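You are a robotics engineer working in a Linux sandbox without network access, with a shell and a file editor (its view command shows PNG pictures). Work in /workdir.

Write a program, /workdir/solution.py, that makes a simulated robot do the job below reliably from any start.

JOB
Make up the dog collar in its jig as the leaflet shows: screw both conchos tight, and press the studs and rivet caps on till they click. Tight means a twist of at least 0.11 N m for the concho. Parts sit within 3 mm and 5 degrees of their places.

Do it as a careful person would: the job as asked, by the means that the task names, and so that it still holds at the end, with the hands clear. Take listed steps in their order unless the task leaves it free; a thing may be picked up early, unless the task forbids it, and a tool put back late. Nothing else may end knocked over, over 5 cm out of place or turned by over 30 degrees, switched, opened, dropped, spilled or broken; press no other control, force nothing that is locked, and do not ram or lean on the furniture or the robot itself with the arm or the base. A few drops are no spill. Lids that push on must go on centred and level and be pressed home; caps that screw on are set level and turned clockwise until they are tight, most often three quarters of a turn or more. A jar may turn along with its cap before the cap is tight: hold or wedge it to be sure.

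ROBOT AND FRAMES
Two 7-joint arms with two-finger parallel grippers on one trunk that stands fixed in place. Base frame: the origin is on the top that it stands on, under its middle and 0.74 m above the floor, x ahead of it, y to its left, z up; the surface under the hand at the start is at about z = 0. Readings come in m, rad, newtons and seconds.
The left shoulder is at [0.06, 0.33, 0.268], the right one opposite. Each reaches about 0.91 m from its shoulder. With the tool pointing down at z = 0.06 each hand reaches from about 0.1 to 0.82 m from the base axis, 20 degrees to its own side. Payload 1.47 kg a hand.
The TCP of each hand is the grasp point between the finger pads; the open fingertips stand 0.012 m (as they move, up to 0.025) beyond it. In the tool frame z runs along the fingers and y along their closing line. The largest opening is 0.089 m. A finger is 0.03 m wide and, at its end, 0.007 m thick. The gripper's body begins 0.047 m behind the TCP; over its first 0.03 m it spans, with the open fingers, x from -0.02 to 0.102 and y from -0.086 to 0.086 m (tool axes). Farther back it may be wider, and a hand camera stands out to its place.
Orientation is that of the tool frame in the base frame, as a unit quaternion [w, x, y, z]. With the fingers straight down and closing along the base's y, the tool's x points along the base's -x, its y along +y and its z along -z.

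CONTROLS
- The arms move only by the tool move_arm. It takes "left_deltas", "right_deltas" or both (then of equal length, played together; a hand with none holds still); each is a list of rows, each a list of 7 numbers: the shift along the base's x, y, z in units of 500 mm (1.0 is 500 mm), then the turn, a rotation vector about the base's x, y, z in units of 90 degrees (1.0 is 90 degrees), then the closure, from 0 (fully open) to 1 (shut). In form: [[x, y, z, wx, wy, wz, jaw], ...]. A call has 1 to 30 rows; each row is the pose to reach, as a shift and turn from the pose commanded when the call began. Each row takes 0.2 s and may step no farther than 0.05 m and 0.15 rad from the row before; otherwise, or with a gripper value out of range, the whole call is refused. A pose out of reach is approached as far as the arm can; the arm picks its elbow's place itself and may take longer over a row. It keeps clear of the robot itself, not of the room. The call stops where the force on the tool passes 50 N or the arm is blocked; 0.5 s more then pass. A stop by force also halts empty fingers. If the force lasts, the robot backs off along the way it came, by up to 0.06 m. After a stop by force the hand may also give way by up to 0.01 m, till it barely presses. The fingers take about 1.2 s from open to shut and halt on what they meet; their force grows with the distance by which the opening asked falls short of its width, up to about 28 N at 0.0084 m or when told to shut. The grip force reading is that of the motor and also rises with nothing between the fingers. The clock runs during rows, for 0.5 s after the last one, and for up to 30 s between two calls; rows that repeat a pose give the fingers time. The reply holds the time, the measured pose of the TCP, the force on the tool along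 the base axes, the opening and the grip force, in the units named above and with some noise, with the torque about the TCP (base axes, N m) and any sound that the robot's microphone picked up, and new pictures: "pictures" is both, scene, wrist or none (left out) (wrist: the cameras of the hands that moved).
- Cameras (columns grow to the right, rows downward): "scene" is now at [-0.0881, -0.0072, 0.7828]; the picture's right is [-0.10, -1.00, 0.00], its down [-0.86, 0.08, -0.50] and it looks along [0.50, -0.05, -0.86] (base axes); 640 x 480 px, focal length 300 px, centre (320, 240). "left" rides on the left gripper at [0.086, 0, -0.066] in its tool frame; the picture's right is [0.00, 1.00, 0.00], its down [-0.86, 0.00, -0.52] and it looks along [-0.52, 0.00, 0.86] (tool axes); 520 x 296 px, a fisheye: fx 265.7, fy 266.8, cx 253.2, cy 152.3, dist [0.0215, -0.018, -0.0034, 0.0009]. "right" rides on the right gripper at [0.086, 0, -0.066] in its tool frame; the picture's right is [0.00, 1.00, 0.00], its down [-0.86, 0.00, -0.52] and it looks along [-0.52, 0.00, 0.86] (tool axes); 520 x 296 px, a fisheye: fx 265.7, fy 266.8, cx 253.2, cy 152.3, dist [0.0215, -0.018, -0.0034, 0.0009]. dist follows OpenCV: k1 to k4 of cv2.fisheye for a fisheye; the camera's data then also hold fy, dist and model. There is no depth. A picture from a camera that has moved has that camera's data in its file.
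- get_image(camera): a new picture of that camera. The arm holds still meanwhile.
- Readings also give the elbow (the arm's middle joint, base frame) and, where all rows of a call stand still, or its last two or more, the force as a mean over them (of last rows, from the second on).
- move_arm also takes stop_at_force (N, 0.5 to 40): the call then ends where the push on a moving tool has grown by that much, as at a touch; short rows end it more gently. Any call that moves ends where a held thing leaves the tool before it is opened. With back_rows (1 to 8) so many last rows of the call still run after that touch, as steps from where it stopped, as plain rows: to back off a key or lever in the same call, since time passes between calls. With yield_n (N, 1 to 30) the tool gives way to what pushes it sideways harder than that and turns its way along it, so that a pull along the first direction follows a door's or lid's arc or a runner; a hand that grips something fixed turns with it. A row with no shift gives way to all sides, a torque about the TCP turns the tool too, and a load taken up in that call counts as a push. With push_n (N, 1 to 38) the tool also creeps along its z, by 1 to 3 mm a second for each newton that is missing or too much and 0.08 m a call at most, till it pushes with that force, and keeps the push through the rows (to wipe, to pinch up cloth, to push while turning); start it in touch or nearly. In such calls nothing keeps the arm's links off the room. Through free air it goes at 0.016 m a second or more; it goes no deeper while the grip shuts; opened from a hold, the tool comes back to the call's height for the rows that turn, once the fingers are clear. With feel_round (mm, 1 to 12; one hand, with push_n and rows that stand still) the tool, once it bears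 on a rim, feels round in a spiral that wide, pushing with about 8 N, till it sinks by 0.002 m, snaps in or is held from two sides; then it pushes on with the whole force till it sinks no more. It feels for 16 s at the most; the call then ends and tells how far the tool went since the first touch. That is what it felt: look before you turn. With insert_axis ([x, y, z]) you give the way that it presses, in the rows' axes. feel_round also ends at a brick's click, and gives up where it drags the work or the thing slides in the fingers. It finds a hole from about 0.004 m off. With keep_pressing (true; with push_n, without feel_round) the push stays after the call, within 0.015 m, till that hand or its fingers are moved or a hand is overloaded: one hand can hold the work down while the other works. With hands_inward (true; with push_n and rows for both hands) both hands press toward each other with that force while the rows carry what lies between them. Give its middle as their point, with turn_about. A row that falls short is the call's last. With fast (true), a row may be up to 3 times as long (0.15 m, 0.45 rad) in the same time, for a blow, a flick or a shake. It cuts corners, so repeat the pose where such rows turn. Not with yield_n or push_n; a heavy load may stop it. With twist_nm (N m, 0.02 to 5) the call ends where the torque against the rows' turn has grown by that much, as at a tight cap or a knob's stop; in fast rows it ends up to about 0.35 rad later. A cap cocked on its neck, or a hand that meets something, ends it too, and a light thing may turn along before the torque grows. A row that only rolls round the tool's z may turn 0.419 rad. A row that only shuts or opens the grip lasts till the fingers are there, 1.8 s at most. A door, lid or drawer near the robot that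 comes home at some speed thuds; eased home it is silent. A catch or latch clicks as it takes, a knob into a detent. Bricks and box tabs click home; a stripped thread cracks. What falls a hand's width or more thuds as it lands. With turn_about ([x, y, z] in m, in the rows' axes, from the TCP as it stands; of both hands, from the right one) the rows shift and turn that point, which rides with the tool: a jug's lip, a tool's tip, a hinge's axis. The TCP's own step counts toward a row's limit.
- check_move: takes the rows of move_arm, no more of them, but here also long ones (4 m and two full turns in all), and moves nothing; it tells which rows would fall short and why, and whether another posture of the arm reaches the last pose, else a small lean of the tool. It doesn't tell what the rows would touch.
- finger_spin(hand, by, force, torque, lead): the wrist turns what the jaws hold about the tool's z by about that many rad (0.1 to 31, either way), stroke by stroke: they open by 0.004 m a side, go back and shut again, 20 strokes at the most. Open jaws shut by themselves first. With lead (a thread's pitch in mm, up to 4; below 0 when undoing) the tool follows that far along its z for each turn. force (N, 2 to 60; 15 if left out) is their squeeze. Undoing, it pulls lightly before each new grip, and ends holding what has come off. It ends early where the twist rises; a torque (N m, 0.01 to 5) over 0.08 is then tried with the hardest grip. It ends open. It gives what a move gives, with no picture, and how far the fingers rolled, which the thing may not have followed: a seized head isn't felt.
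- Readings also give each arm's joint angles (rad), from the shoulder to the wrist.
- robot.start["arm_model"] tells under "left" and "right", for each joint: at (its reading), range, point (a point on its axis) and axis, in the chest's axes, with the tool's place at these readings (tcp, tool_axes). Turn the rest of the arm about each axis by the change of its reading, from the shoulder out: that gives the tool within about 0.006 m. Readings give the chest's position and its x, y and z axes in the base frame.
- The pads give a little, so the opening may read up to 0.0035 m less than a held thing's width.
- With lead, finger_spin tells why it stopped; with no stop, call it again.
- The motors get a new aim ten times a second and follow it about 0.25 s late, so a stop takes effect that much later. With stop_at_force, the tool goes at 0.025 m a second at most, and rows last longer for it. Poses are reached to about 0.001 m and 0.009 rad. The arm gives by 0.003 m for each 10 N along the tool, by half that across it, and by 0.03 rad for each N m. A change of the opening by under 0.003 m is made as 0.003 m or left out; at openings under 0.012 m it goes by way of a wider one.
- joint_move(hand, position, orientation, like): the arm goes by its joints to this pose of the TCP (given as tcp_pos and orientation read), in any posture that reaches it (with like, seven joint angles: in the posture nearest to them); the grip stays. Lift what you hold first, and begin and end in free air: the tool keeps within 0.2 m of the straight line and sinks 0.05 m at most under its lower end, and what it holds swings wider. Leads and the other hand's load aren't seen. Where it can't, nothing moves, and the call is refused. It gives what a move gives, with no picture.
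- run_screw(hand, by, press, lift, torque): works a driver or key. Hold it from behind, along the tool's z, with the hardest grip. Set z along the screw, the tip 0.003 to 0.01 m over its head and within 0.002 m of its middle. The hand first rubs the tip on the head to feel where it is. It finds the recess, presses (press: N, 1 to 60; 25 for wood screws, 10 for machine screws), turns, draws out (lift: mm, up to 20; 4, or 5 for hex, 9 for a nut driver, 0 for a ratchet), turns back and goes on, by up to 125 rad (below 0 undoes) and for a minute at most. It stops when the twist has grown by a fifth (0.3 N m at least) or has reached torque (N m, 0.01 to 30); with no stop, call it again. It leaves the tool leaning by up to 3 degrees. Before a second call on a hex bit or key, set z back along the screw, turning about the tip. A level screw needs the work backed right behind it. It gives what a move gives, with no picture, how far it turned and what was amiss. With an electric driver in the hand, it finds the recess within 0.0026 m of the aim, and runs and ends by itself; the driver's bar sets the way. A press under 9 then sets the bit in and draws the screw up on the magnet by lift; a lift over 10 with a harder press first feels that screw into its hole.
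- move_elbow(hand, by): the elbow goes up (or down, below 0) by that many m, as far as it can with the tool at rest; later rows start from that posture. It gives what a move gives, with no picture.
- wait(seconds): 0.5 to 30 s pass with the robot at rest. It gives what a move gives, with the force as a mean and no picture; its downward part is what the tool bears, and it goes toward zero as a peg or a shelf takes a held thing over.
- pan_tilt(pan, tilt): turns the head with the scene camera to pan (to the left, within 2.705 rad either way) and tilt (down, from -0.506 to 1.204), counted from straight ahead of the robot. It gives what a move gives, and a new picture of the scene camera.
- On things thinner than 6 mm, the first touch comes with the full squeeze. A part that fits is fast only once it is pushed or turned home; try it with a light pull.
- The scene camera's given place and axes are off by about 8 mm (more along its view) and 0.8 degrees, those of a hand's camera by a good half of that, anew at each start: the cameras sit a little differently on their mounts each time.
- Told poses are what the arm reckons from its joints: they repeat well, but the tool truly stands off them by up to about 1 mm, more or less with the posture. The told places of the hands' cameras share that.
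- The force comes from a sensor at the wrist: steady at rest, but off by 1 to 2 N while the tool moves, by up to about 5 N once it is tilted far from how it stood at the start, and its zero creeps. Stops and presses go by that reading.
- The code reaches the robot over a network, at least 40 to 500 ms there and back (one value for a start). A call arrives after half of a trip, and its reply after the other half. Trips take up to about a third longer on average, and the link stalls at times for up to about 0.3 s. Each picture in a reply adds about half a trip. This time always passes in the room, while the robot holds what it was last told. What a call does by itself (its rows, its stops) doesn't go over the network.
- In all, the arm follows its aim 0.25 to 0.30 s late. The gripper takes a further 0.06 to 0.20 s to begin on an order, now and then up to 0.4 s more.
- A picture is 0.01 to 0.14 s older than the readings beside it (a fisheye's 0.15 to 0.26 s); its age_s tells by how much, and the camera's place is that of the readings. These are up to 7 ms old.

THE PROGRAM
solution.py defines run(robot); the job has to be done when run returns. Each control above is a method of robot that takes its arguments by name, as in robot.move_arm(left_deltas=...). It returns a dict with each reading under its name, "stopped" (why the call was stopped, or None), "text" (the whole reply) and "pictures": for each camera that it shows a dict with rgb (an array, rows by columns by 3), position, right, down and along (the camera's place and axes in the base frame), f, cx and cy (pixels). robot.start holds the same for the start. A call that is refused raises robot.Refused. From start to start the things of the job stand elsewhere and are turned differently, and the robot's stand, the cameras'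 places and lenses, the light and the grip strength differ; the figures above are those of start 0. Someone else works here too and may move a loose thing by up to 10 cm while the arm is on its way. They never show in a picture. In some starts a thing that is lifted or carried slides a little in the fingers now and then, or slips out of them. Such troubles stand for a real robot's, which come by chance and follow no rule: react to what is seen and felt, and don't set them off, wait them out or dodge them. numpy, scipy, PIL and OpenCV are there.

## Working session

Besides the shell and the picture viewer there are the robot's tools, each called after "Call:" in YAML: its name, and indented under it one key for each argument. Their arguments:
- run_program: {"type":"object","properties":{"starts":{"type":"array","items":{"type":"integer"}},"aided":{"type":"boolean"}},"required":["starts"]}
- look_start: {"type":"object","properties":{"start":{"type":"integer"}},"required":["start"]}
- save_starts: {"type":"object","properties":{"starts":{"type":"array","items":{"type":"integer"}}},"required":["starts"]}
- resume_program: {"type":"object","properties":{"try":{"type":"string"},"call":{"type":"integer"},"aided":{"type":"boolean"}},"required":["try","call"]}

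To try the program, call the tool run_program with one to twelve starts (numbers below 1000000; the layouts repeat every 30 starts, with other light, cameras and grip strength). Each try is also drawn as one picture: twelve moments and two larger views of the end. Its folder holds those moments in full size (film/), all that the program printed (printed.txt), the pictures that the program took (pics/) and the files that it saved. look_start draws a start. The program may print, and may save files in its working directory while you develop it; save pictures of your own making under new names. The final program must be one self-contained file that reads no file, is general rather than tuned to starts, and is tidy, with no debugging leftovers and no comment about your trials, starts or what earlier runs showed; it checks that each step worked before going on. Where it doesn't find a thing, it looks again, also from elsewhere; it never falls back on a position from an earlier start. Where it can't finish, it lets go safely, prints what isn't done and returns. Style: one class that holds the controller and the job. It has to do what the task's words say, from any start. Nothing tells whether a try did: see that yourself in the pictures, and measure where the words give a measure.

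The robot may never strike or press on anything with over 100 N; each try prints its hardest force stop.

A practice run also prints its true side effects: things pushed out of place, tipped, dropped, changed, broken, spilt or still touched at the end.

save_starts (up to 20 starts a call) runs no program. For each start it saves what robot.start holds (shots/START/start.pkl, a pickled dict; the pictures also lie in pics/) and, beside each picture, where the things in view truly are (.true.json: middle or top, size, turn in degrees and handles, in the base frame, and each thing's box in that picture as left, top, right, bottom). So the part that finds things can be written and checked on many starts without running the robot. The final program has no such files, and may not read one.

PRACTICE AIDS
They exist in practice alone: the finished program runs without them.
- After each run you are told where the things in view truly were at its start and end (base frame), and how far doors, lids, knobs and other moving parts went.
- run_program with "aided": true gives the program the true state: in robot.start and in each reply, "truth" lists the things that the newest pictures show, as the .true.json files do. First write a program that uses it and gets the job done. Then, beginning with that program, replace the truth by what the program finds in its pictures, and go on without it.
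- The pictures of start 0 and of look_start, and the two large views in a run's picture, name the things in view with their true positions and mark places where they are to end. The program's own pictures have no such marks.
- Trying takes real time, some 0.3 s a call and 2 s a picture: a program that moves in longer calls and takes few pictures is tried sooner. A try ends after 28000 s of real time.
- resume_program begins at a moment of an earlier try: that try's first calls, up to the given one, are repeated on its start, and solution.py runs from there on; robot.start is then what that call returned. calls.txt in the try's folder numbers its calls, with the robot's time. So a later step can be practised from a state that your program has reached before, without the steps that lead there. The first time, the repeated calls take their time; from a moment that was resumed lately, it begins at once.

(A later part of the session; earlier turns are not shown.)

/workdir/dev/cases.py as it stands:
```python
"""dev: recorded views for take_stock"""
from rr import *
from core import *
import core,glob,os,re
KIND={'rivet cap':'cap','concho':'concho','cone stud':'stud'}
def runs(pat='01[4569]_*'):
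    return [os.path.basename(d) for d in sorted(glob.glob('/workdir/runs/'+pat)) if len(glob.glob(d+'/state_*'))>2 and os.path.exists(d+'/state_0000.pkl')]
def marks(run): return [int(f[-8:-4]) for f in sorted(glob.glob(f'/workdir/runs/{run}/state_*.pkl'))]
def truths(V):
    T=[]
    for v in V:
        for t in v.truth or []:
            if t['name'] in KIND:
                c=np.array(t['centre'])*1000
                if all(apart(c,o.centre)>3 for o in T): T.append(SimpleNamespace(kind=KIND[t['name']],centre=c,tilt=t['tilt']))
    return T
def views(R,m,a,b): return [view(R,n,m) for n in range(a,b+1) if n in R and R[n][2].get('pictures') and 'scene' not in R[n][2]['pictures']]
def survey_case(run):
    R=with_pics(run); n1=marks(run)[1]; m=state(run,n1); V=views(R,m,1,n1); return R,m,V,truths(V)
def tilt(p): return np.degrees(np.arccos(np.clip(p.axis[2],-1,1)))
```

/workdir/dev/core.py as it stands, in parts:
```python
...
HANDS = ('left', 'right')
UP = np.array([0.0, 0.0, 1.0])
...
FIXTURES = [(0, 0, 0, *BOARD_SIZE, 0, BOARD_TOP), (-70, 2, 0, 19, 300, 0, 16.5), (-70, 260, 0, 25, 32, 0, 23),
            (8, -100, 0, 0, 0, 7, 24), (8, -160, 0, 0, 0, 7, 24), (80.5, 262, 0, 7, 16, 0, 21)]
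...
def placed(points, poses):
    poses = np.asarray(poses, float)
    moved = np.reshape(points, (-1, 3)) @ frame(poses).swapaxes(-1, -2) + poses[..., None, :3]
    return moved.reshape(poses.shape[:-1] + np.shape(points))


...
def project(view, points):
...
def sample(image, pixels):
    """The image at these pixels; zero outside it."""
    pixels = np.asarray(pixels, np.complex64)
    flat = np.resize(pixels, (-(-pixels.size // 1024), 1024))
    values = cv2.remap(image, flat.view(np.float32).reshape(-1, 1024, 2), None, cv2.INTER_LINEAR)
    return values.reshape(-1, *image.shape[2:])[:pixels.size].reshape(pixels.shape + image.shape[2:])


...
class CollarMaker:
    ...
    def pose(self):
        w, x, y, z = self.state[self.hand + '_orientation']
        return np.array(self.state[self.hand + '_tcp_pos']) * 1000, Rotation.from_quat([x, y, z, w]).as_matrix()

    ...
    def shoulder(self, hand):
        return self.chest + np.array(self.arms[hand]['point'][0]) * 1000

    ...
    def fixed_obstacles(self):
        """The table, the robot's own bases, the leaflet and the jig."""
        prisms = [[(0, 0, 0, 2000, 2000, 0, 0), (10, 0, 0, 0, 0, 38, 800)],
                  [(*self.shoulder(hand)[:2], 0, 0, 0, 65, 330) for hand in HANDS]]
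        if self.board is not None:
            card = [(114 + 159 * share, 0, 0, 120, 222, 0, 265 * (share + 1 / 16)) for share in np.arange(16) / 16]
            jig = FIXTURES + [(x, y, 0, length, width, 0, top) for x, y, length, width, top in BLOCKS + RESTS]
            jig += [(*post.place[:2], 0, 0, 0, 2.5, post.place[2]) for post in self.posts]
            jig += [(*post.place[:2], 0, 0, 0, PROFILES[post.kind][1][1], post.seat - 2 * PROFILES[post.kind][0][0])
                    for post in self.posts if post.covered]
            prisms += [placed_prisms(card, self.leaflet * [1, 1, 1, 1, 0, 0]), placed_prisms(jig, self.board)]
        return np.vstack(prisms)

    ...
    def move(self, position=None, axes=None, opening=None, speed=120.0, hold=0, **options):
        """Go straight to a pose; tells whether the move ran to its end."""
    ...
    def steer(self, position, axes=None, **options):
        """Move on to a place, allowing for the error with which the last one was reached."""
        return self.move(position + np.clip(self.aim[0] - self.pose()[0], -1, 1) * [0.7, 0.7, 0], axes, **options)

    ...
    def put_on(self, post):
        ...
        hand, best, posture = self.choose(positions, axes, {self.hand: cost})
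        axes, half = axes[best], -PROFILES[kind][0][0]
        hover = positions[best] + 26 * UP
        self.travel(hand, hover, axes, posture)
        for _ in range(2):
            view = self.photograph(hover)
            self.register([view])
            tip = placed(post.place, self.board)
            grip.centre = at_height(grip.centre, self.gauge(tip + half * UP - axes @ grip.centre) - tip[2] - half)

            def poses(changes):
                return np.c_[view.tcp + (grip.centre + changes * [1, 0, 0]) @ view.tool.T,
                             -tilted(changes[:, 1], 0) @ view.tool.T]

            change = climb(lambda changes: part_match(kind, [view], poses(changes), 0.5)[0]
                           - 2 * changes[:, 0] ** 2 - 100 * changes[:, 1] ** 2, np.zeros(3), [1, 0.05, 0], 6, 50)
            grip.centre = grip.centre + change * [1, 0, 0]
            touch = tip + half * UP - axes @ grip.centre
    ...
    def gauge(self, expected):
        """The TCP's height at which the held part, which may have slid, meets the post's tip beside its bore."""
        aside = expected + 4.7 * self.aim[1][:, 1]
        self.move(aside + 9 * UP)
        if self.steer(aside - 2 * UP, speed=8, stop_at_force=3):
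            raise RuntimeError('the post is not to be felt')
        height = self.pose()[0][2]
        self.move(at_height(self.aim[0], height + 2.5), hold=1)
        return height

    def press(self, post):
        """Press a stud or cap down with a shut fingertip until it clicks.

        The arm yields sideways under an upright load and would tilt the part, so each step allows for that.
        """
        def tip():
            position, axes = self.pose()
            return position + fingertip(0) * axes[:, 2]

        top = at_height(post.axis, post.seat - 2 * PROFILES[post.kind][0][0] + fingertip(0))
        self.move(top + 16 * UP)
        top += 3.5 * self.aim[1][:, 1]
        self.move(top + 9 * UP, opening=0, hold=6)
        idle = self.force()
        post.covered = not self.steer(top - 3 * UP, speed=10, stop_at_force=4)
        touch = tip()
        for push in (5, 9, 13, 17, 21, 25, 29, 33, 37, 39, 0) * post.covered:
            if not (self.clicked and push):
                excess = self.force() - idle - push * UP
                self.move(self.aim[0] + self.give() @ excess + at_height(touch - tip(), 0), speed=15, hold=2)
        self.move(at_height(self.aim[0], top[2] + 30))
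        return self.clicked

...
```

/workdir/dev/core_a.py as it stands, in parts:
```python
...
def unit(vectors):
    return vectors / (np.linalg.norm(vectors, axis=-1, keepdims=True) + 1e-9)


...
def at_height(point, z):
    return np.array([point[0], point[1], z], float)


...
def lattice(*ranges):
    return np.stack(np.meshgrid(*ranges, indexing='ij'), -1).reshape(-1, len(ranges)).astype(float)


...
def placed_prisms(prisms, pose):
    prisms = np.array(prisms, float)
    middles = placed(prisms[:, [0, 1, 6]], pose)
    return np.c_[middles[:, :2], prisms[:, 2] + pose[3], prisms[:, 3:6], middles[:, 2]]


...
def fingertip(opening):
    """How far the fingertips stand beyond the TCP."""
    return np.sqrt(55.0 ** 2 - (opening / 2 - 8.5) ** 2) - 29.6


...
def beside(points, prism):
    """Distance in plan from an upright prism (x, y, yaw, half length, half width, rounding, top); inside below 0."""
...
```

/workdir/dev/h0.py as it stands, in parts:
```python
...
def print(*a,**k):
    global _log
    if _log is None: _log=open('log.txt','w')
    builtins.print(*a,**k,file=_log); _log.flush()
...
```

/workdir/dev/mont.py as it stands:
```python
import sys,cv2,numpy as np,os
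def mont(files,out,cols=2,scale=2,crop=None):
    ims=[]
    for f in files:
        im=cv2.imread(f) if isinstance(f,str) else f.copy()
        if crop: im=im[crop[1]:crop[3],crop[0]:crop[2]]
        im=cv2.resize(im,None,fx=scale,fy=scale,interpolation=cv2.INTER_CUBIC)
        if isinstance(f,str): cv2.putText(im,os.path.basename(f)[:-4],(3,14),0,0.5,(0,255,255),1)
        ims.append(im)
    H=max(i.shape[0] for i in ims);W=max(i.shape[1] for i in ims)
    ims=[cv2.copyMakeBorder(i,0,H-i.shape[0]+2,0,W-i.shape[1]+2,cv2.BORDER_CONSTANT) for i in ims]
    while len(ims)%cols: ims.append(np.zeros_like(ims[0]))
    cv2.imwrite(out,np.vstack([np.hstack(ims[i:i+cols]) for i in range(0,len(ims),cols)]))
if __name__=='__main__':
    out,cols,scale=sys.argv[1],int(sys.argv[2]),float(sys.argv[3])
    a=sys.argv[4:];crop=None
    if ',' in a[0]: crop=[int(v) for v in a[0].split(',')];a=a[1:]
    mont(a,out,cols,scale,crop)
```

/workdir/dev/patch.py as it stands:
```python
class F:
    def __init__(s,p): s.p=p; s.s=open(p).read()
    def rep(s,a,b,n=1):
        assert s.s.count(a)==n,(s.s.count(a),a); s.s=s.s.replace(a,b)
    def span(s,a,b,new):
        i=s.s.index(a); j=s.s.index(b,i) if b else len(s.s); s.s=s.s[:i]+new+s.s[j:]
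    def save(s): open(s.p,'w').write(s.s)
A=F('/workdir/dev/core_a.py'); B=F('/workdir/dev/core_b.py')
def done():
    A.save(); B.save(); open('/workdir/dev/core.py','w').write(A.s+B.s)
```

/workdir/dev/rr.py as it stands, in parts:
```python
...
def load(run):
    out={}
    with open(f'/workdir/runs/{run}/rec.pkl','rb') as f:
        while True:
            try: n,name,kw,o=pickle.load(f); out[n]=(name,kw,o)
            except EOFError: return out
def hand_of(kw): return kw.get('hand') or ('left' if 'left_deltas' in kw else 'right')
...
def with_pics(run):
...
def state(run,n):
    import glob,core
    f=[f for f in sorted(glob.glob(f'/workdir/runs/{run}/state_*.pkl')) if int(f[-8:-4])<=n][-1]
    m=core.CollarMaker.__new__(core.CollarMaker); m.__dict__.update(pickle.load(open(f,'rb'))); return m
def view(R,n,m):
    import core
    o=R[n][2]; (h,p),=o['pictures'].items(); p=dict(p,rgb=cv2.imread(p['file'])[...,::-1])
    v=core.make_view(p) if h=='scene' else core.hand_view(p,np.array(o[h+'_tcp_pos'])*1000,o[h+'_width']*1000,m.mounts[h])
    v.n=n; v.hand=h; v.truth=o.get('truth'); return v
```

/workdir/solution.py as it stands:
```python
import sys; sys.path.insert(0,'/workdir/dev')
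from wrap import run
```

```bash
cd /workdir; sed -n '/gauged 469/,/post 2$/p' runs/039_start240/log.txt | cut -c1-200 | head -14; dev/py rr.py 039_start240 349-354 | cut -c1-220;  dev/py rr.py 039_start248 689-694 804-809 917-925 | cut -c1-220; grep -c "covered False" runs/0[23]*/log.txt | grep -v ":0"; grep "!!" runs/039_start240/log.txt | cut -c1-120; grep "^==" runs/039_start240/log.txt | tail -12
```

```text
 gauged 469 12.1
 felt 474 True calls 5 aim [208.2 123.1  63. ] at [208.5 122.4  65. ] entered<66.0 grip [ 0.7  0.  29.5]
 let go 476 at [208.6 122.4  64.9] lean -0 <stud [208.7 121.9  24.5] tilt 0 az -117 q 0.43 d 0.26> F [0.0, 0.1, 0.6]
   . 486 move_arm [203.1 120.6  96. ] [-0.1, -0.2, 0.7] stopped in row 1 (right hand): the held thing left the tool; the commanded pose is now the measured one
 pressed 486 True covered True  [-0.6  0.7  4.6] [-1.3  1.3  8.4] [-0.7  1.1 12.9] [-1.4  1.7 17.1] [-3.2  2.5 20.4] [-4.1  3.  25.1] [-2.3  0.9  6.3]
== 486 t=1245 cpu=206 make_room stud on post 2
349 963.1 r move_ 7r[0. -0.5 -6.5] {'stop_at_force': 4.5} p[208.9 121.4 51.6] F[0.5 0.3 0.9] w13.5 g27.9 
350 965.1 r move_ 4r[0. 0. 0.] p[208.9 121.4 51.6] F[0.1 -0.1 0.8] w22.7 g0.0 
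351 966.2 r move_ 2r[0.1 -0.2 31.1] p[209.1 121.8 82.3] F[0.2 0. 0.5] w22.7 g0.2 
352 968.4 r move_ 7r[3.5 -0. -7. ] p[212.2 121.3 75.8] F[0.8 -0.2 0.7] w0.0 g23.1 
353 970.6 r move_ 7r[0.1 -0. -12. ] {'stop_at_force': 4} p[212.3 121.7 65.3] F[0.2 0. 3.3] w0.0 g22.5 
354 971.8 r move_ 2r[0. 0. 33.] p[212. 120.9 96.5] F[0.2 0.3 0.7] w0.0 g22.5 

689 1560.6 l move_ 7r[0.3 -0.1 -6.8] {'stop_at_force': 4.5} p[259.9 -157.2  47.1] F[-0.2 -0.5 -0.3] w14.0 g28.2 
690 1562.3 l move_ 4r[0. 0. 0.] p[259.9 -157.2  47.1] F[-0.3 -0.4 -0.2] w22.8 g0.0 
691 1563.4 l move_ 2r[-0.6 -1.4 31.9] p[259.5 -158.5  78.7] F[-0.2 -0.4 -0.4] w22.8 g0.1 
692 1565.4 l move_ 7r[-3.5 -0. -7. ] p[256.1 -158.1  72.1] F[-0.2 -0.4 -0.1] w0.0 g23.1 
693 1567.5 l move_ 7r[0.2 -0.2 -12. ] {'stop_at_force': 4} p[256.8 -159.  61.7] F[-0.3 0.2 3.4] w0.0 g22.5 
694 1568.5 l move_ 2r[0. 0. 33.] p[256.4 -158.6  92.5] F[-0.2 -0.3 -0.3] w0.0 g22.5 

804 1827.1 l move_ 7r[0.1 -0.5 -6.8] {'stop_at_force': 4.5} p[260.4 -158.8  47.5] F[-0.1 -0.1 -0.5] w13.6 g27.6 
805 1829.0 l move_ 4r[0. 0. 0.] p[260.4 -158.8  47.4] F[-0.2 -0.1 -0.5] w22.8 g0.1 
806 1830.0 l move_ 2r[-0.2 0.5 31.5] p[260.1 -157.8  78.7] F[-0.1 -0.2 -0.6] w22.8 g0.0 
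807 1832.1 l move_ 7r[-3.4 -0.9 -7. ] p[256.8 -159.3  71.6] F[-0.1 -0.3 -0.3] w0.0 g22.7 
808 1834.2 l move_ 7r[0.1 -0. -12. ] {'stop_at_force': 4} p[257.1 -160.1  61.8] F[-0.5 0.  2.9] w0.0 g21.8 
809 1835.2 l move_ 2r[0. 0. 33.] p[257. -159.1  92.4] F[-0.1 -0.3 -0.6] w0.0 g22.3 

917 2090.7 l move_ 4r[0. 0. 0.] p[260.1 -157.5  47.7] F[-0.2 -0.5 -0.6] w22.8 g0.1 
918 2091.8 l move_ 2r[-0.4 -0. 31.4] p[259.7 -157.4  78.4] F[-0.2 -0.1 -0.5] w22.8 g0.0 
919 2093.8 l move_ 7r[-3.  1.7 -7. ] p[257. -155.9  71.5] F[-0.6 -0.4 -0.8] w0.0 g22.6 
920 2096.1 l move_ 7r[0.  0. -12.] {'stop_at_force': 4} p[257.4 -156.4  62. ] F[-0.2 -0.6 -0.1] w0.0 g22.4 stopped in row 7 (left hand): the force on the tool changed by as much
921 2097.6 l move_ 4r[-0.2 1.3 -2.9] p[257.2 -156.  61.8] F[-0.2 -0.8 3.7] w0.0 g22.7 
922 2099.1 l move_ 4r[-0.1 1. -3. ] p[257.7 -156.1  61.6] F[-0.4 -0.4 8. ] w0.0 g22.8 
923 2100.5 l move_ 4r[-0.8 1.3 -3. ] p[257.4 -156.  60.7] F[0.3 -2.2 9.3] w0.0 g22.8 heard: snap
924 2102.4 l move_ 6r[1.8 -4.4 7.9] p[257.5 -156.2  60.9] F[-0.3 -0.5 0.1] w0.0 g22.6 
925 2103.5 l move_ 2r[0.  0. 31.8] p[257.9 -157.  93. ] F[-0.3 -0.5 -0.6] w0.0 g22.8 

runs/021_start123/log.txt:1
runs/021_start135/log.txt:1
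runs/034_start221/log.txt:1
runs/034_start228/log.txt:1
runs/039_start240/log.txt:2
runs/039_start248/log.txt:2
!! SETBACK 360 fasten the stud on post 1 is not fast
!! SETBACK 412 fasten the stud on post 1 is not fast
== 561 t=1410 cpu=219 fasten stud on post 4
== 591 t=1467 cpu=223 make_room stud on post 7
== 591 t=1467 cpu=223 fasten stud on post 7
== 613 t=1525 cpu=228 fasten stud on post 7
== 633 t=1569 cpu=234 fasten stud on post 7
== 664 t=1626 cpu=237 make_room stud on post 9
== 664 t=1626 cpu=237 fasten stud on post 9
== 715 t=1760 cpu=269 fasten stud on post 9
== 735 t=1801 cpu=274 fasten stud on post 9
== 772 t=1876 cpu=277 make_room stud on post 10
== 772 t=1876 cpu=277 fasten stud on post 10
== 792 t=1923 cpu=281 fasten stud on post 10
```

```bash
cd /workdir; cat > dev/t_tmp.py <<'E'
from rr import *
import glob,os
# first touches of press: where it stopped against the aim, and the rise of force
out=[]
for d in sorted(glob.glob('/workdir/runs/03[469]_*')):
    run=os.path.basename(d); R=load(run)
    for n in sorted(R):
        name,kw,o=R[n]
        if name=='move_arm' and kw.get('stop_at_force')==4 and 'refused' not in o:
            h=hand_of(kw); rows=kw[h+'_deltas']
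            if rows[-1][6]==1 and abs(rows[-1][2]*500+12)<0.3:
                p=R[n-1][2]; out.append((round((p[h+'_tcp_pos'][2]-o[h+'_tcp_pos'][2])*1000,1),round(o[h+'_wrist_force'][2]-p[h+'_wrist_force'][2],1),bool(o['stopped']),run[9:],n,round(p[h+'_tcp_pos'][2]*1000,1),round(p[h+'_width']*1000,1)))
print(len(out),np.percentile([o[0] for o in out],[0,1,10,50,90,99,100]),np.percentile([o[1] for o in out],[0,1,10,50,90,99,100]))
for o in sorted(out)[-12:]: print(o)
print([o for o in out if not o[2]])
E
dev/py t_tmp.py
```

```text
270 [-0.1  6.6  7.9  8.5  9.  10.9 12.7] [-2.3 -0.1  0.2  0.6  1.   2.8  3.9]
(9.6, 0.5, True, '221', 128, 68.4, 0.0)
(9.6, 0.7, True, '236', 503, 72.6, 0.0)
(9.7, -0.1, True, '245', 483, 72.3, 0.0)
(9.8, 0.4, True, '248', 492, 72.1, 0.0)
(9.8, 3.2, False, '248', 808, 71.6, 0.0)
(10.3, 0.9, True, '240', 113, 67.8, 0.0)
(10.4, 3.5, False, '248', 693, 72.1, 0.0)
(10.5, 2.6, False, '240', 353, 75.8, 0.0)
(10.6, 0.5, True, '240', 146, 68.3, 0.0)
(11.7, -0.2, False, '240', 405, 75.7, 0.0)
(12.3, 0.1, False, '221', 546, 72.2, 0.0)
(12.7, 0.0, False, '228', 436, 72.4, 0.0)
[(12.3, 0.1, False, '221', 546, 72.2, 0.0), (12.7, 0.0, False, '228', 436, 72.4, 0.0), (10.5, 2.6, False, '240', 353, 75.8, 0.0), (11.7, -0.2, False, '240', 405, 75.7, 0.0), (10.4, 3.5, False, '248', 693, 72.1, 0.0), (9.8, 3.2, False, '248', 808, 71.6, 0.0)]
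```

```bash
cd /workdir; cat > dev/t_tmp.py <<'E'
from cases import *
from mont import mont
for n in (700,815,896):
    k=state('039_start248',n); print(n,[(p.kind,p.centre.round().tolist(),round(float(p.quality),2),round(float(p.score),1)) for p in k.parts])
from PIL import Image
ims=[]
for s in (240,248):
    im=cv2.imread(f'/workdir/runs/039_start{s}/film.png'); print(im.shape); ims.append(im[int(im.shape[0]*0.55):])
mont(ims,'/workdir/dev/out.png',1,1)
E
dev/py t_tmp.py; grep -h -B2 "SETBACK" runs/039_start24[679]/log.txt runs/039_start251/log.txt runs/039_start262/log.txt | cut -c1-190 | grep -v "^--" | head -40
```

```text
700 []
815 [('stud', [125.0, -346.0, 7.0], 0.16, 4.7)]
896 [('stud', [126.0, -341.0, 7.0], 0.14, 1.1), ('stud', [329.0, -44.0, 20.0], 0.55, 38.6)]
(1000, 1280, 3)
(1000, 1280, 3)
== 90 t=214 cpu=135 fasten cap on post 5
 examined 97 <cap [ 459.1 -212.7    6. ] tilt 0 az -76 q 0.84 d 0.59> 
!! SETBACK 99 fasten fetch take_part take_part the cap has been moved
== 100 t=232 cpu=138 fasten cap on post 5
!! SETBACK 112 fasten fetch examine examine the cap is not where it was expected
 examined 123 <cap [420.7  82.2   6. ] tilt 0 az 164 q 0.78 d 0.58> 
 closed 128 right aim [420.2  82.3  26.4] at [420.5  81.9  29.6] x [-0.02, -1.0, 0.0] width 21.1 for 12.6
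!! SETBACK 128 fasten fetch take_part take_part close_on close_on the fingers met something on their way down
   . 436 joint_move [212.3  63.6  73.1] [0.0, 0.5, -0.6] stopped (right hand): the held thing left the tool; the commanded pose is now the measured one
 let go 437 at [212.3  63.6  73.1] lean -0 <stud [212.4  63.5  33.3] tilt 0 az 168 q 0.39 d 0.14> F [0.0, 0.3, -0.4]
!! SETBACK 437 fasten put_on travel swing command the part slipped out of the fingers
   . 387 joint_move [474.   35.7 125. ] [-0.6, -0.4, 0.2] heard: thud | stopped (right hand): the held thing left the tool; the commanded pose is now the measured one
 let go 388 at [474.   35.7 125. ] lean 19 <stud [469.6  37.4   8. ] tilt 85 az 77 q 0.43 d 0.70> F [-0.6, -0.4, 0.1]
!! SETBACK 388 fasten set_down travel swing command the part slipped out of the fingers
== 388 t=963 cpu=167 fasten stud on post 2
!! SETBACK 400 fasten fetch examine examine the stud is not where it was expected
 examined 446 <stud [434.3 114.9   6.8] tilt 90 az 69 q 0.47 d 0.37> 
 closed 453 left aim [436.9 120.6  27.7] at [437.2 120.5  27.5] x [0.36, 0.93, 0.0] width 22.9 for 13.6
!! SETBACK 453 fasten fetch take_part take_part close_on close_on the fingers did not close on the part as planned
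== 454 t=1177 cpu=197 fasten stud on post 4
!! SETBACK 466 fasten fetch examine examine the stud is not where it was expected
 examined 664 <stud [ 289.7 -494.6    6.8] tilt 90 az 154 q 0.24 d 0.15> 
 closed 671 right aim [ 297.1 -480.1   28.6] at [ 297.8 -480.    31.8] x [-0.43, -0.89, 0.17] width 23.3 for 18.0
!! SETBACK 671 fasten fetch take_part take_part close_on close_on the fingers did not close on the part as planned
```

View /workdir/dev/out.png

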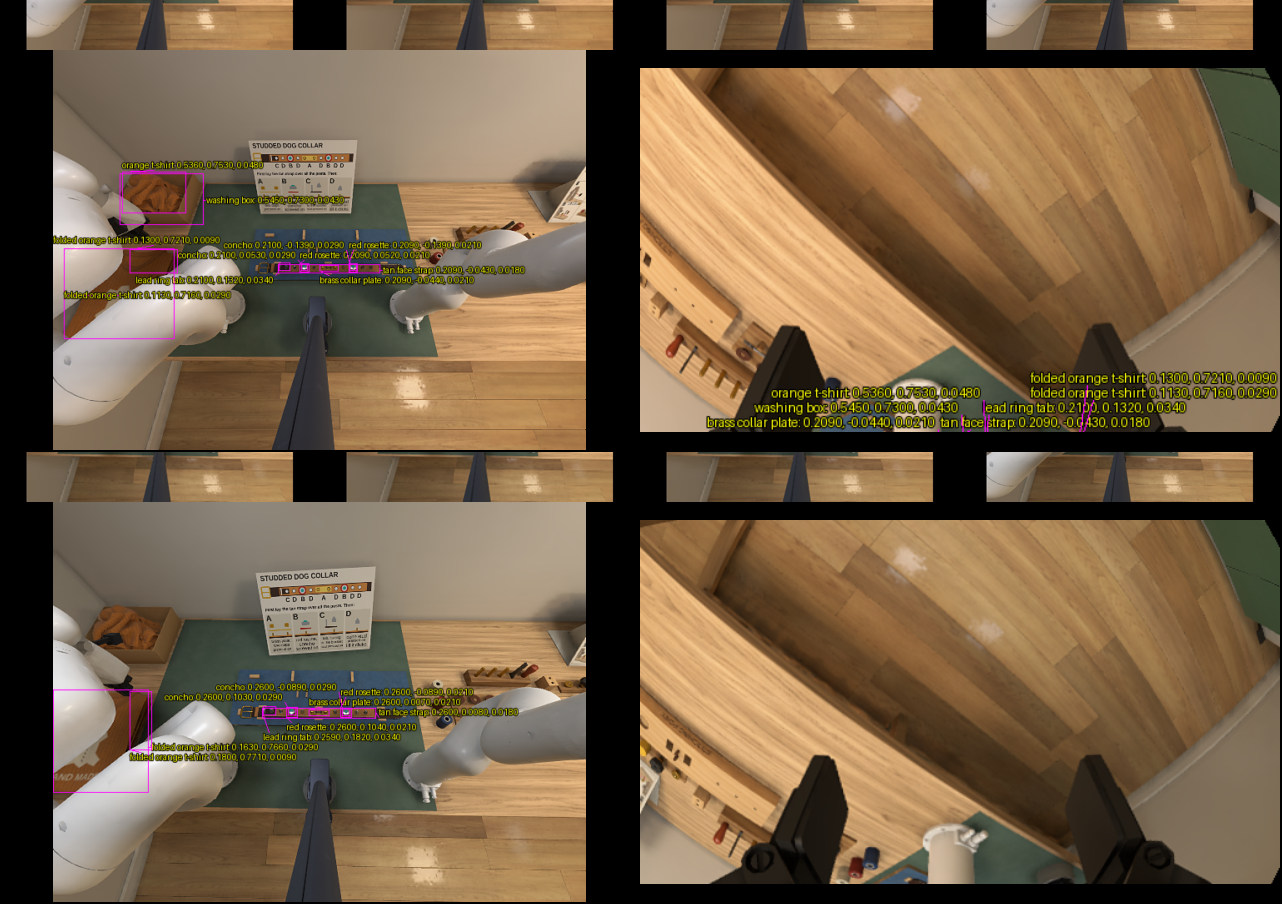

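```bash
cd /workdir; cat > dev/t_tmp.py <<'E'
from cases import *
out=[]
for run in runs('0[23][0-9]_*'):
    if not os.path.exists(f'/workdir/runs/{run}/rec.pkl'): continue
    R=load(run)
    for n in sorted(R):
        name,kw,o=R[n]
        if name=='move_arm' and kw.get('stop_at_force')==7 and 'refused' not in o:
            h=hand_of(kw); rows=kw[h+'_deltas']; p=R[n-1][2]
            if abs(rows[-1][2]*500+13)>0.3 or o[h+'_tcp_pos'][2]>0.036: continue
            b=state(run,n).board; w,x,y,z=o[h+'_orientation']; A=Rotation.from_quat([x,y,z,w]).as_matrix(); P=np.array(o[h+'_tcp_pos'])*1000; W=p[h+'_width']*1000
            aim=p[h+'_tcp_pos'][2]*1000-13
            pts=at_height(P,aim)+lattice(np.linspace(-15,15,7),[-W/2,W/2],[fingertip(W)])@A.T
            d=beside(pts,placed_prisms(FIXTURES[:1],b)[0]); i=d.argmin()
            nrm=unit(np.array([beside(pts[i]+e,placed_prisms(FIXTURES[:1],b)[0])-d[i] for e in np.eye(3)]))
            if d[i]<19 and abs(nrm@A[:,1])>0.8 and pts[i,2]<9: out.append((round(d[i],1),round(abs(nrm@A[:,1]),2),round(pts[i,2],1),round(P[2]-aim,1),'STOP'*bool(o['stopped']),run[9:],round(W)))
for o in sorted(out): print(*o,end=' | ')
E
dev/py t_tmp.py
```

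```text
0.7 0.81 1.3 0.0  242 27 | 8.7 1.0 1.2 0.7  127 19 | 10.7 0.87 4.4 0.0  122 19 | 10.8 0.82 0.8 0.1  189 22 | 10.8 0.9 6.1 0.5  152 22 | 10.9 0.94 1.2 0.1  262 19 | 11.0 0.88 6.2 0.1  242 23 | 11.4 0.89 0.9 -0.3  233 19 | 11.6 0.99 1.4 2.6 STOP 238 21 | 11.7 1.0 1.2 1.0  125 20 | 11.8 1.0 0.9 1.7  245 20 | 11.8 1.0 3.2 -0.6  123 24 | 12.0 1.0 0.9 3.3 STOP 249 21 | 12.1 0.92 2.2 -0.1  234 18 | 12.1 0.98 2.4 0.3  204 24 | 12.4 0.99 0.9 0.5  256 21 | 12.7 1.0 2.4 0.1  243 25 | 13.0 0.85 2.1 0.5  248 22 | 13.1 0.99 0.7 0.0  125 22 | 13.3 1.0 1.0 2.7 STOP 238 22 | 13.9 1.0 2.9 -0.4  213 24 | 14.2 0.99 1.1 0.2  245 21 | 14.3 1.0 1.0 0.2  226 21 | 15.2 0.83 0.9 -0.0  246 22 | 16.2 0.92 2.0 -0.2  204 34 | 16.4 0.99 2.3 0.6  241 23 | 17.8 0.82 0.7 -0.3  224 22 | 18.1 0.86 1.0 0.3  246 22 | 18.5 0.86 2.5 0.1  126 23 | 19.0 1.0 0.8 0.1  139 22 | 
```

```bash
cd /workdir; cat runs/0[23]*/log.txt | grep "^ gauged" | awk '{print $3}' | sort -n | awk '{a[NR]=$1} END{print NR, a[1],a[2],a[3],a[4],a[5], "...", a[int(NR/2)], "...", a[NR-7],a[NR-6],a[NR-5],a[NR-4],a[NR-3],a[NR-2],a[NR-1],a[NR]}'
cat > dev/p_tmp.py <<'E'
from patch import *
B.rep('''        post.covered = not self.steer(top - 3 * UP, speed=10, stop_at_force=4)
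''','''        self.steer(top - 5 * UP, speed=10, stop_at_force=4)
        post.covered = bool(self.pose()[0][2] > top[2] - 3.2)
''')
B.rep('''            grip.centre = at_height(grip.centre, self.gauge(tip + half * UP - axes @ grip.centre) - tip[2] - half)
''','''            sag = self.gauge(tip + half * UP - axes @ grip.centre)
            if sag > 5:
                post.covered = True
                raise RuntimeError('there is something on the post already')
            grip.centre = grip.centre + sag * UP
''')
B.rep('''        """The TCP's height at which the held part, which may have slid, meets the post's tip beside its bore."""
        aside = expected + 4.7 * self.aim[1][:, 1]
        self.move(aside + 9 * UP)
        if self.steer(aside - 2 * UP, speed=8, stop_at_force=3):
''','''        """How much higher than expected the held part, which may have slid, meets the post's tip beside its bore."""
        aside = expected + 4.7 * self.aim[1][:, 1]
        self.move(aside + 15 * UP)
        if self.move(aside + 9 * UP, stop_at_force=6) and self.steer(aside - 3 * UP, speed=8, stop_at_force=3):
''')
B.rep('''        self.move(at_height(self.aim[0], height + 2.5), hold=1)
        return height
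''','''        self.move(at_height(self.aim[0], height + 2.5), hold=1)
        return height - expected[2]
''')
B.rep('''                  [(*self.shoulder(hand)[:2], 0, 0, 0, 65, 330) for hand in HANDS]]''','''                  [(*self.shoulder(hand)[:2], 0, 0, 0, *size) for hand in HANDS for size in ((65, 330), (76, 28))]]''')
done()
E
sed -n '/def put_on/,/def press/p' dev/core.py | head -42; grep -n "gauge" dev/dry.py dev/wrap.py | cut -c1-200
```

```text
602 -1.0 -0.5 -0.4 -0.3 -0.3 ... 0.3 ... 1.4 1.4 1.5 1.7 1.9 2.0 12.1 13.7
    def put_on(self, post):
        """Carry the held upright part to its post and slip it on."""
        grip, kind = self.grip, post.kind
        positions, axes, cost = self.post_poses(post, grip.centre, grip.width)
        hand, best, posture = self.choose(positions, axes, {self.hand: cost})
        axes, half = axes[best], -PROFILES[kind][0][0]
        hover = positions[best] + 26 * UP
        self.travel(hand, hover, axes, posture)
        for _ in range(2):
            view = self.photograph(hover)
            self.register([view])
            tip = placed(post.place, self.board)
            grip.centre = at_height(grip.centre, self.gauge(tip + half * UP - axes @ grip.centre) - tip[2] - half)

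            def poses(changes):
                return np.c_[view.tcp + (grip.centre + changes * [1, 0, 0]) @ view.tool.T,
                             -tilted(changes[:, 1], 0) @ view.tool.T]

            change = climb(lambda changes: part_match(kind, [view], poses(changes), 0.5)[0]
                           - 2 * changes[:, 0] ** 2 - 100 * changes[:, 1] ** 2, np.zeros(3), [1, 0.05, 0], 6, 50)
            grip.centre = grip.centre + change * [1, 0, 0]
            touch = tip + half * UP - axes @ grip.centre
            home = touch - (tip[2] - post.seat - 0.5) * UP
            if self.feel_onto(home, axes, touch[2] + 2, touch[2] - 1.5):
                if self.pose()[0][2] > home[2] + 1.8 and not self.clicked:
                    self.move(at_height(self.aim[0], home[2]), speed=4, stop_at_force=8)
                post.axis = self.pose()[0] + axes @ grip.centre
                post.covered = True
                self.parts = [part for part in self.parts if part is not grip.thing]
                self.let_go()
                return
        raise RuntimeError(f'the {kind} does not go onto its post')

    def gauge(self, expected):
        """The TCP's height at which the held part, which may have slid, meets the post's tip beside its bore."""
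        aside = expected + 4.7 * self.aim[1][:, 1]
        self.move(aside + 9 * UP)
        if self.steer(aside - 2 * UP, speed=8, stop_at_force=3):
            raise RuntimeError('the post is not to be felt')
        height = self.pose()[0][2]
        self.move(at_height(self.aim[0], height + 2.5), hold=1)
        return height
dev/dry.py:63:    def gauge(s,e): return e[2]
dev/wrap.py:93:    def gauge(s,e):
dev/wrap.py:94:        h=super().gauge(e); log(' gauged',s.robot.n,f'{h-e[2]:.1f}'); return h
```

```bash
cd /workdir; python3 - <<'E'
s=open('/workdir/dev/p_tmp.py').read()
s=s.replace("        if self.move(aside + 9 * UP, stop_at_force=6) and self.steer(aside - 3 * UP, speed=8, stop_at_force=3):","        if self.steer(aside - 3.5 * UP, speed=8, stop_at_force=3):")
open('/workdir/dev/p_tmp.py','w').write(s)
E
dev/py p_tmp.py; sed -i 's/def gauge(s,e): return e\[2\]/def gauge(s,e): return 0/' dev/dry.py; sed -i "s/f'{h-e\[2\]:.1f}'/f'{h:.1f}'/" dev/wrap.py; awk 'length>120' dev/core.py; sed -n '/def gauge/,/def screw/p' dev/core.py
cat > dev/posts.py <<'E'
"""dev: crops of each post from the latest wrist pictures that show it: posts.py RUNNO"""
from cases import *
from mont import mont
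rows=[]
for d in sorted(glob.glob(f'/workdir/runs/{sys.argv[1]}_*')):
    run=os.path.basename(d); R=with_pics(run); m=state(run,9999); ims=[]
    ns=[n for n in sorted(R,reverse=True) if R[n][2].get('pictures') and 'scene' not in R[n][2]['pictures']][:40]; V=[view(R,n,m) for n in ns]
    for post in m.posts:
        P=placed(at_height(post.place,post.seat+7),m.board); im=np.zeros((84,84,3),np.uint8)
        for v in V:
            px=project(v,P)
            if sample(v.clear,px+np.array([0,6,-6,6j,-6j])).min()>0.9 and np.linalg.norm(v.origin-P)<290:
                h=int(19*v.fx/np.linalg.norm(v.origin-P)); im=cv2.resize(cv2.getRectSubPix(np.ascontiguousarray(v.rgb[...,::-1]),(2*h,2*h),(float(px.real),float(px.imag))),(84,84),interpolation=cv2.INTER_CUBIC)
                im=np.uint8(255*(im/255)**0.75); cv2.putText(im,str(v.n),(1,9),0,0.33,(0,255,255),1); break
        ims.append(im)
    cv2.putText(ims[0],run[9:],(1,80),0,0.4,(255,255,255),1); rows+=ims
mont(rows,'/workdir/dev/out.png',10,1.15)
E
dev/py posts.py 039
```

```text
    def gauge(self, expected):
        """How much higher than expected the held part, which may have slid, meets the post's tip beside its bore."""
        aside = expected + 4.7 * self.aim[1][:, 1]
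        self.move(aside + 15 * UP)
        if self.steer(aside - 3.5 * UP, speed=8, stop_at_force=3):
            raise RuntimeError('the post is not to be felt')
        height = self.pose()[0][2]
        self.move(at_height(self.aim[0], height + 2.5), hold=1)
        return height - expected[2]

    def press(self, post):
        """Press a stud or cap down with a shut fingertip until it clicks.

        The arm yields sideways under an upright load and would tilt the part, so each step allows for that.
        """
        def tip():
            position, axes = self.pose()
            return position + fingertip(0) * axes[:, 2]

        top = at_height(post.axis, post.seat - 2 * PROFILES[post.kind][0][0] + fingertip(0))
        self.move(top + 16 * UP)
        top += 3.5 * self.aim[1][:, 1]
        self.move(top + 9 * UP, opening=0, hold=6)
        idle = self.force()
        self.steer(top - 5 * UP, speed=10, stop_at_force=4)
        post.covered = bool(self.pose()[0][2] > top[2] - 3.2)
        touch = tip()
        for push in (5, 9, 13, 17, 21, 25, 29, 33, 37, 39, 0) * post.covered:
            if not (self.clicked and push):
                excess = self.force() - idle - push * UP
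                self.move(self.aim[0] + self.give() @ excess + at_height(touch - tip(), 0), speed=15, hold=2)
        self.move(at_height(self.aim[0], top[2] + 30))
        return self.clicked

    def screw(self, post):
```

View /workdir/dev/out.png

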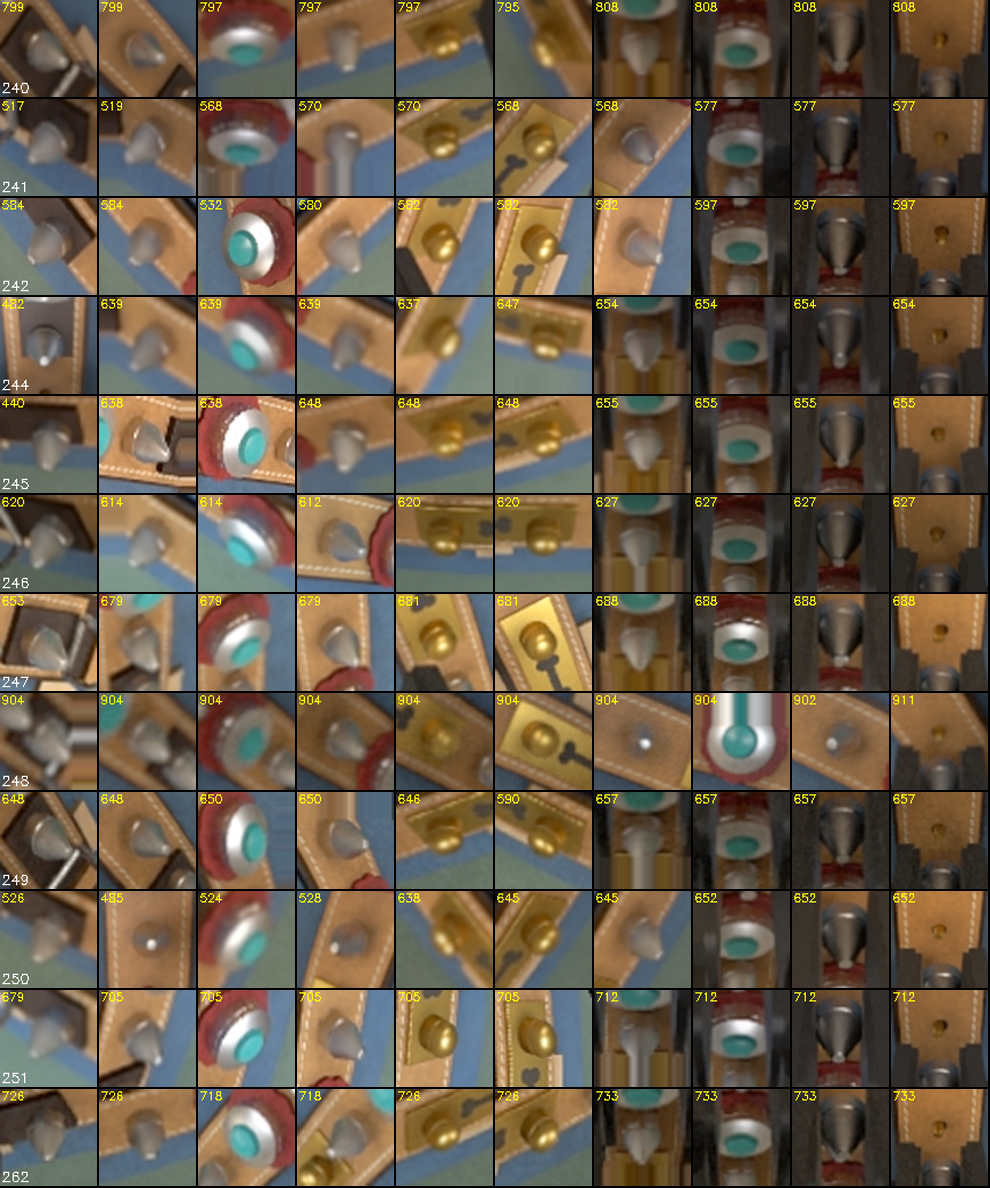

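```bash
cd /workdir; timeout 400 dev/py dry.py 0 9 2>&1 | tail -4 | cut -c1-200; cp dev/core.py solution.py; cp dev/core.py dev/v2_core.txt; python3 -m pyflakes solution.py 2>&1 | head; python3 - <<'E'
import ast,re
s=open('/workdir/solution.py').read(); t=ast.parse(s)
names=[n.name for n in ast.walk(t) if isinstance(n,ast.FunctionDef)]+[x.id for n in t.body if isinstance(n,ast.Assign) for x in n.targets]
print('unused:',[n for n in names if len(re.findall(r'\b'+n+r'\b',s))<2]); print([l for l in s.split('\n') if 'open(' in l or 'truth' in l or 'print(' in l])
E
```

```text
== 9 The collar is made up.
  calls 506 pics 114 sim 868s cpu 89s rstr33/0/2.5 rpla73/0/2.5 rros36/-0/2.5 rros36/0/2.5 rtab22/14/2.5 rst90>22 rst90>21 rst90>22 rst90>25 lst90>22 lst90>22 []
python3.13: No module named pyflakes
unused: ['__init__']
['def footprint(part):', '        return np.vstack(prisms + [footprint(part) for part in self.parts + self.spools if id(part) not in left_out])', "                print(f'A view is left out: {setback}.')", '        rivals = [min(beside(part.centre, footprint(other)), beside(other.centre, footprint(part))) < 3', "            print(f'Setback: {setback}.')", "        print('Not done: ' + ', '.join(missing) + '.' if missing else 'The collar is made up.')"]
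```

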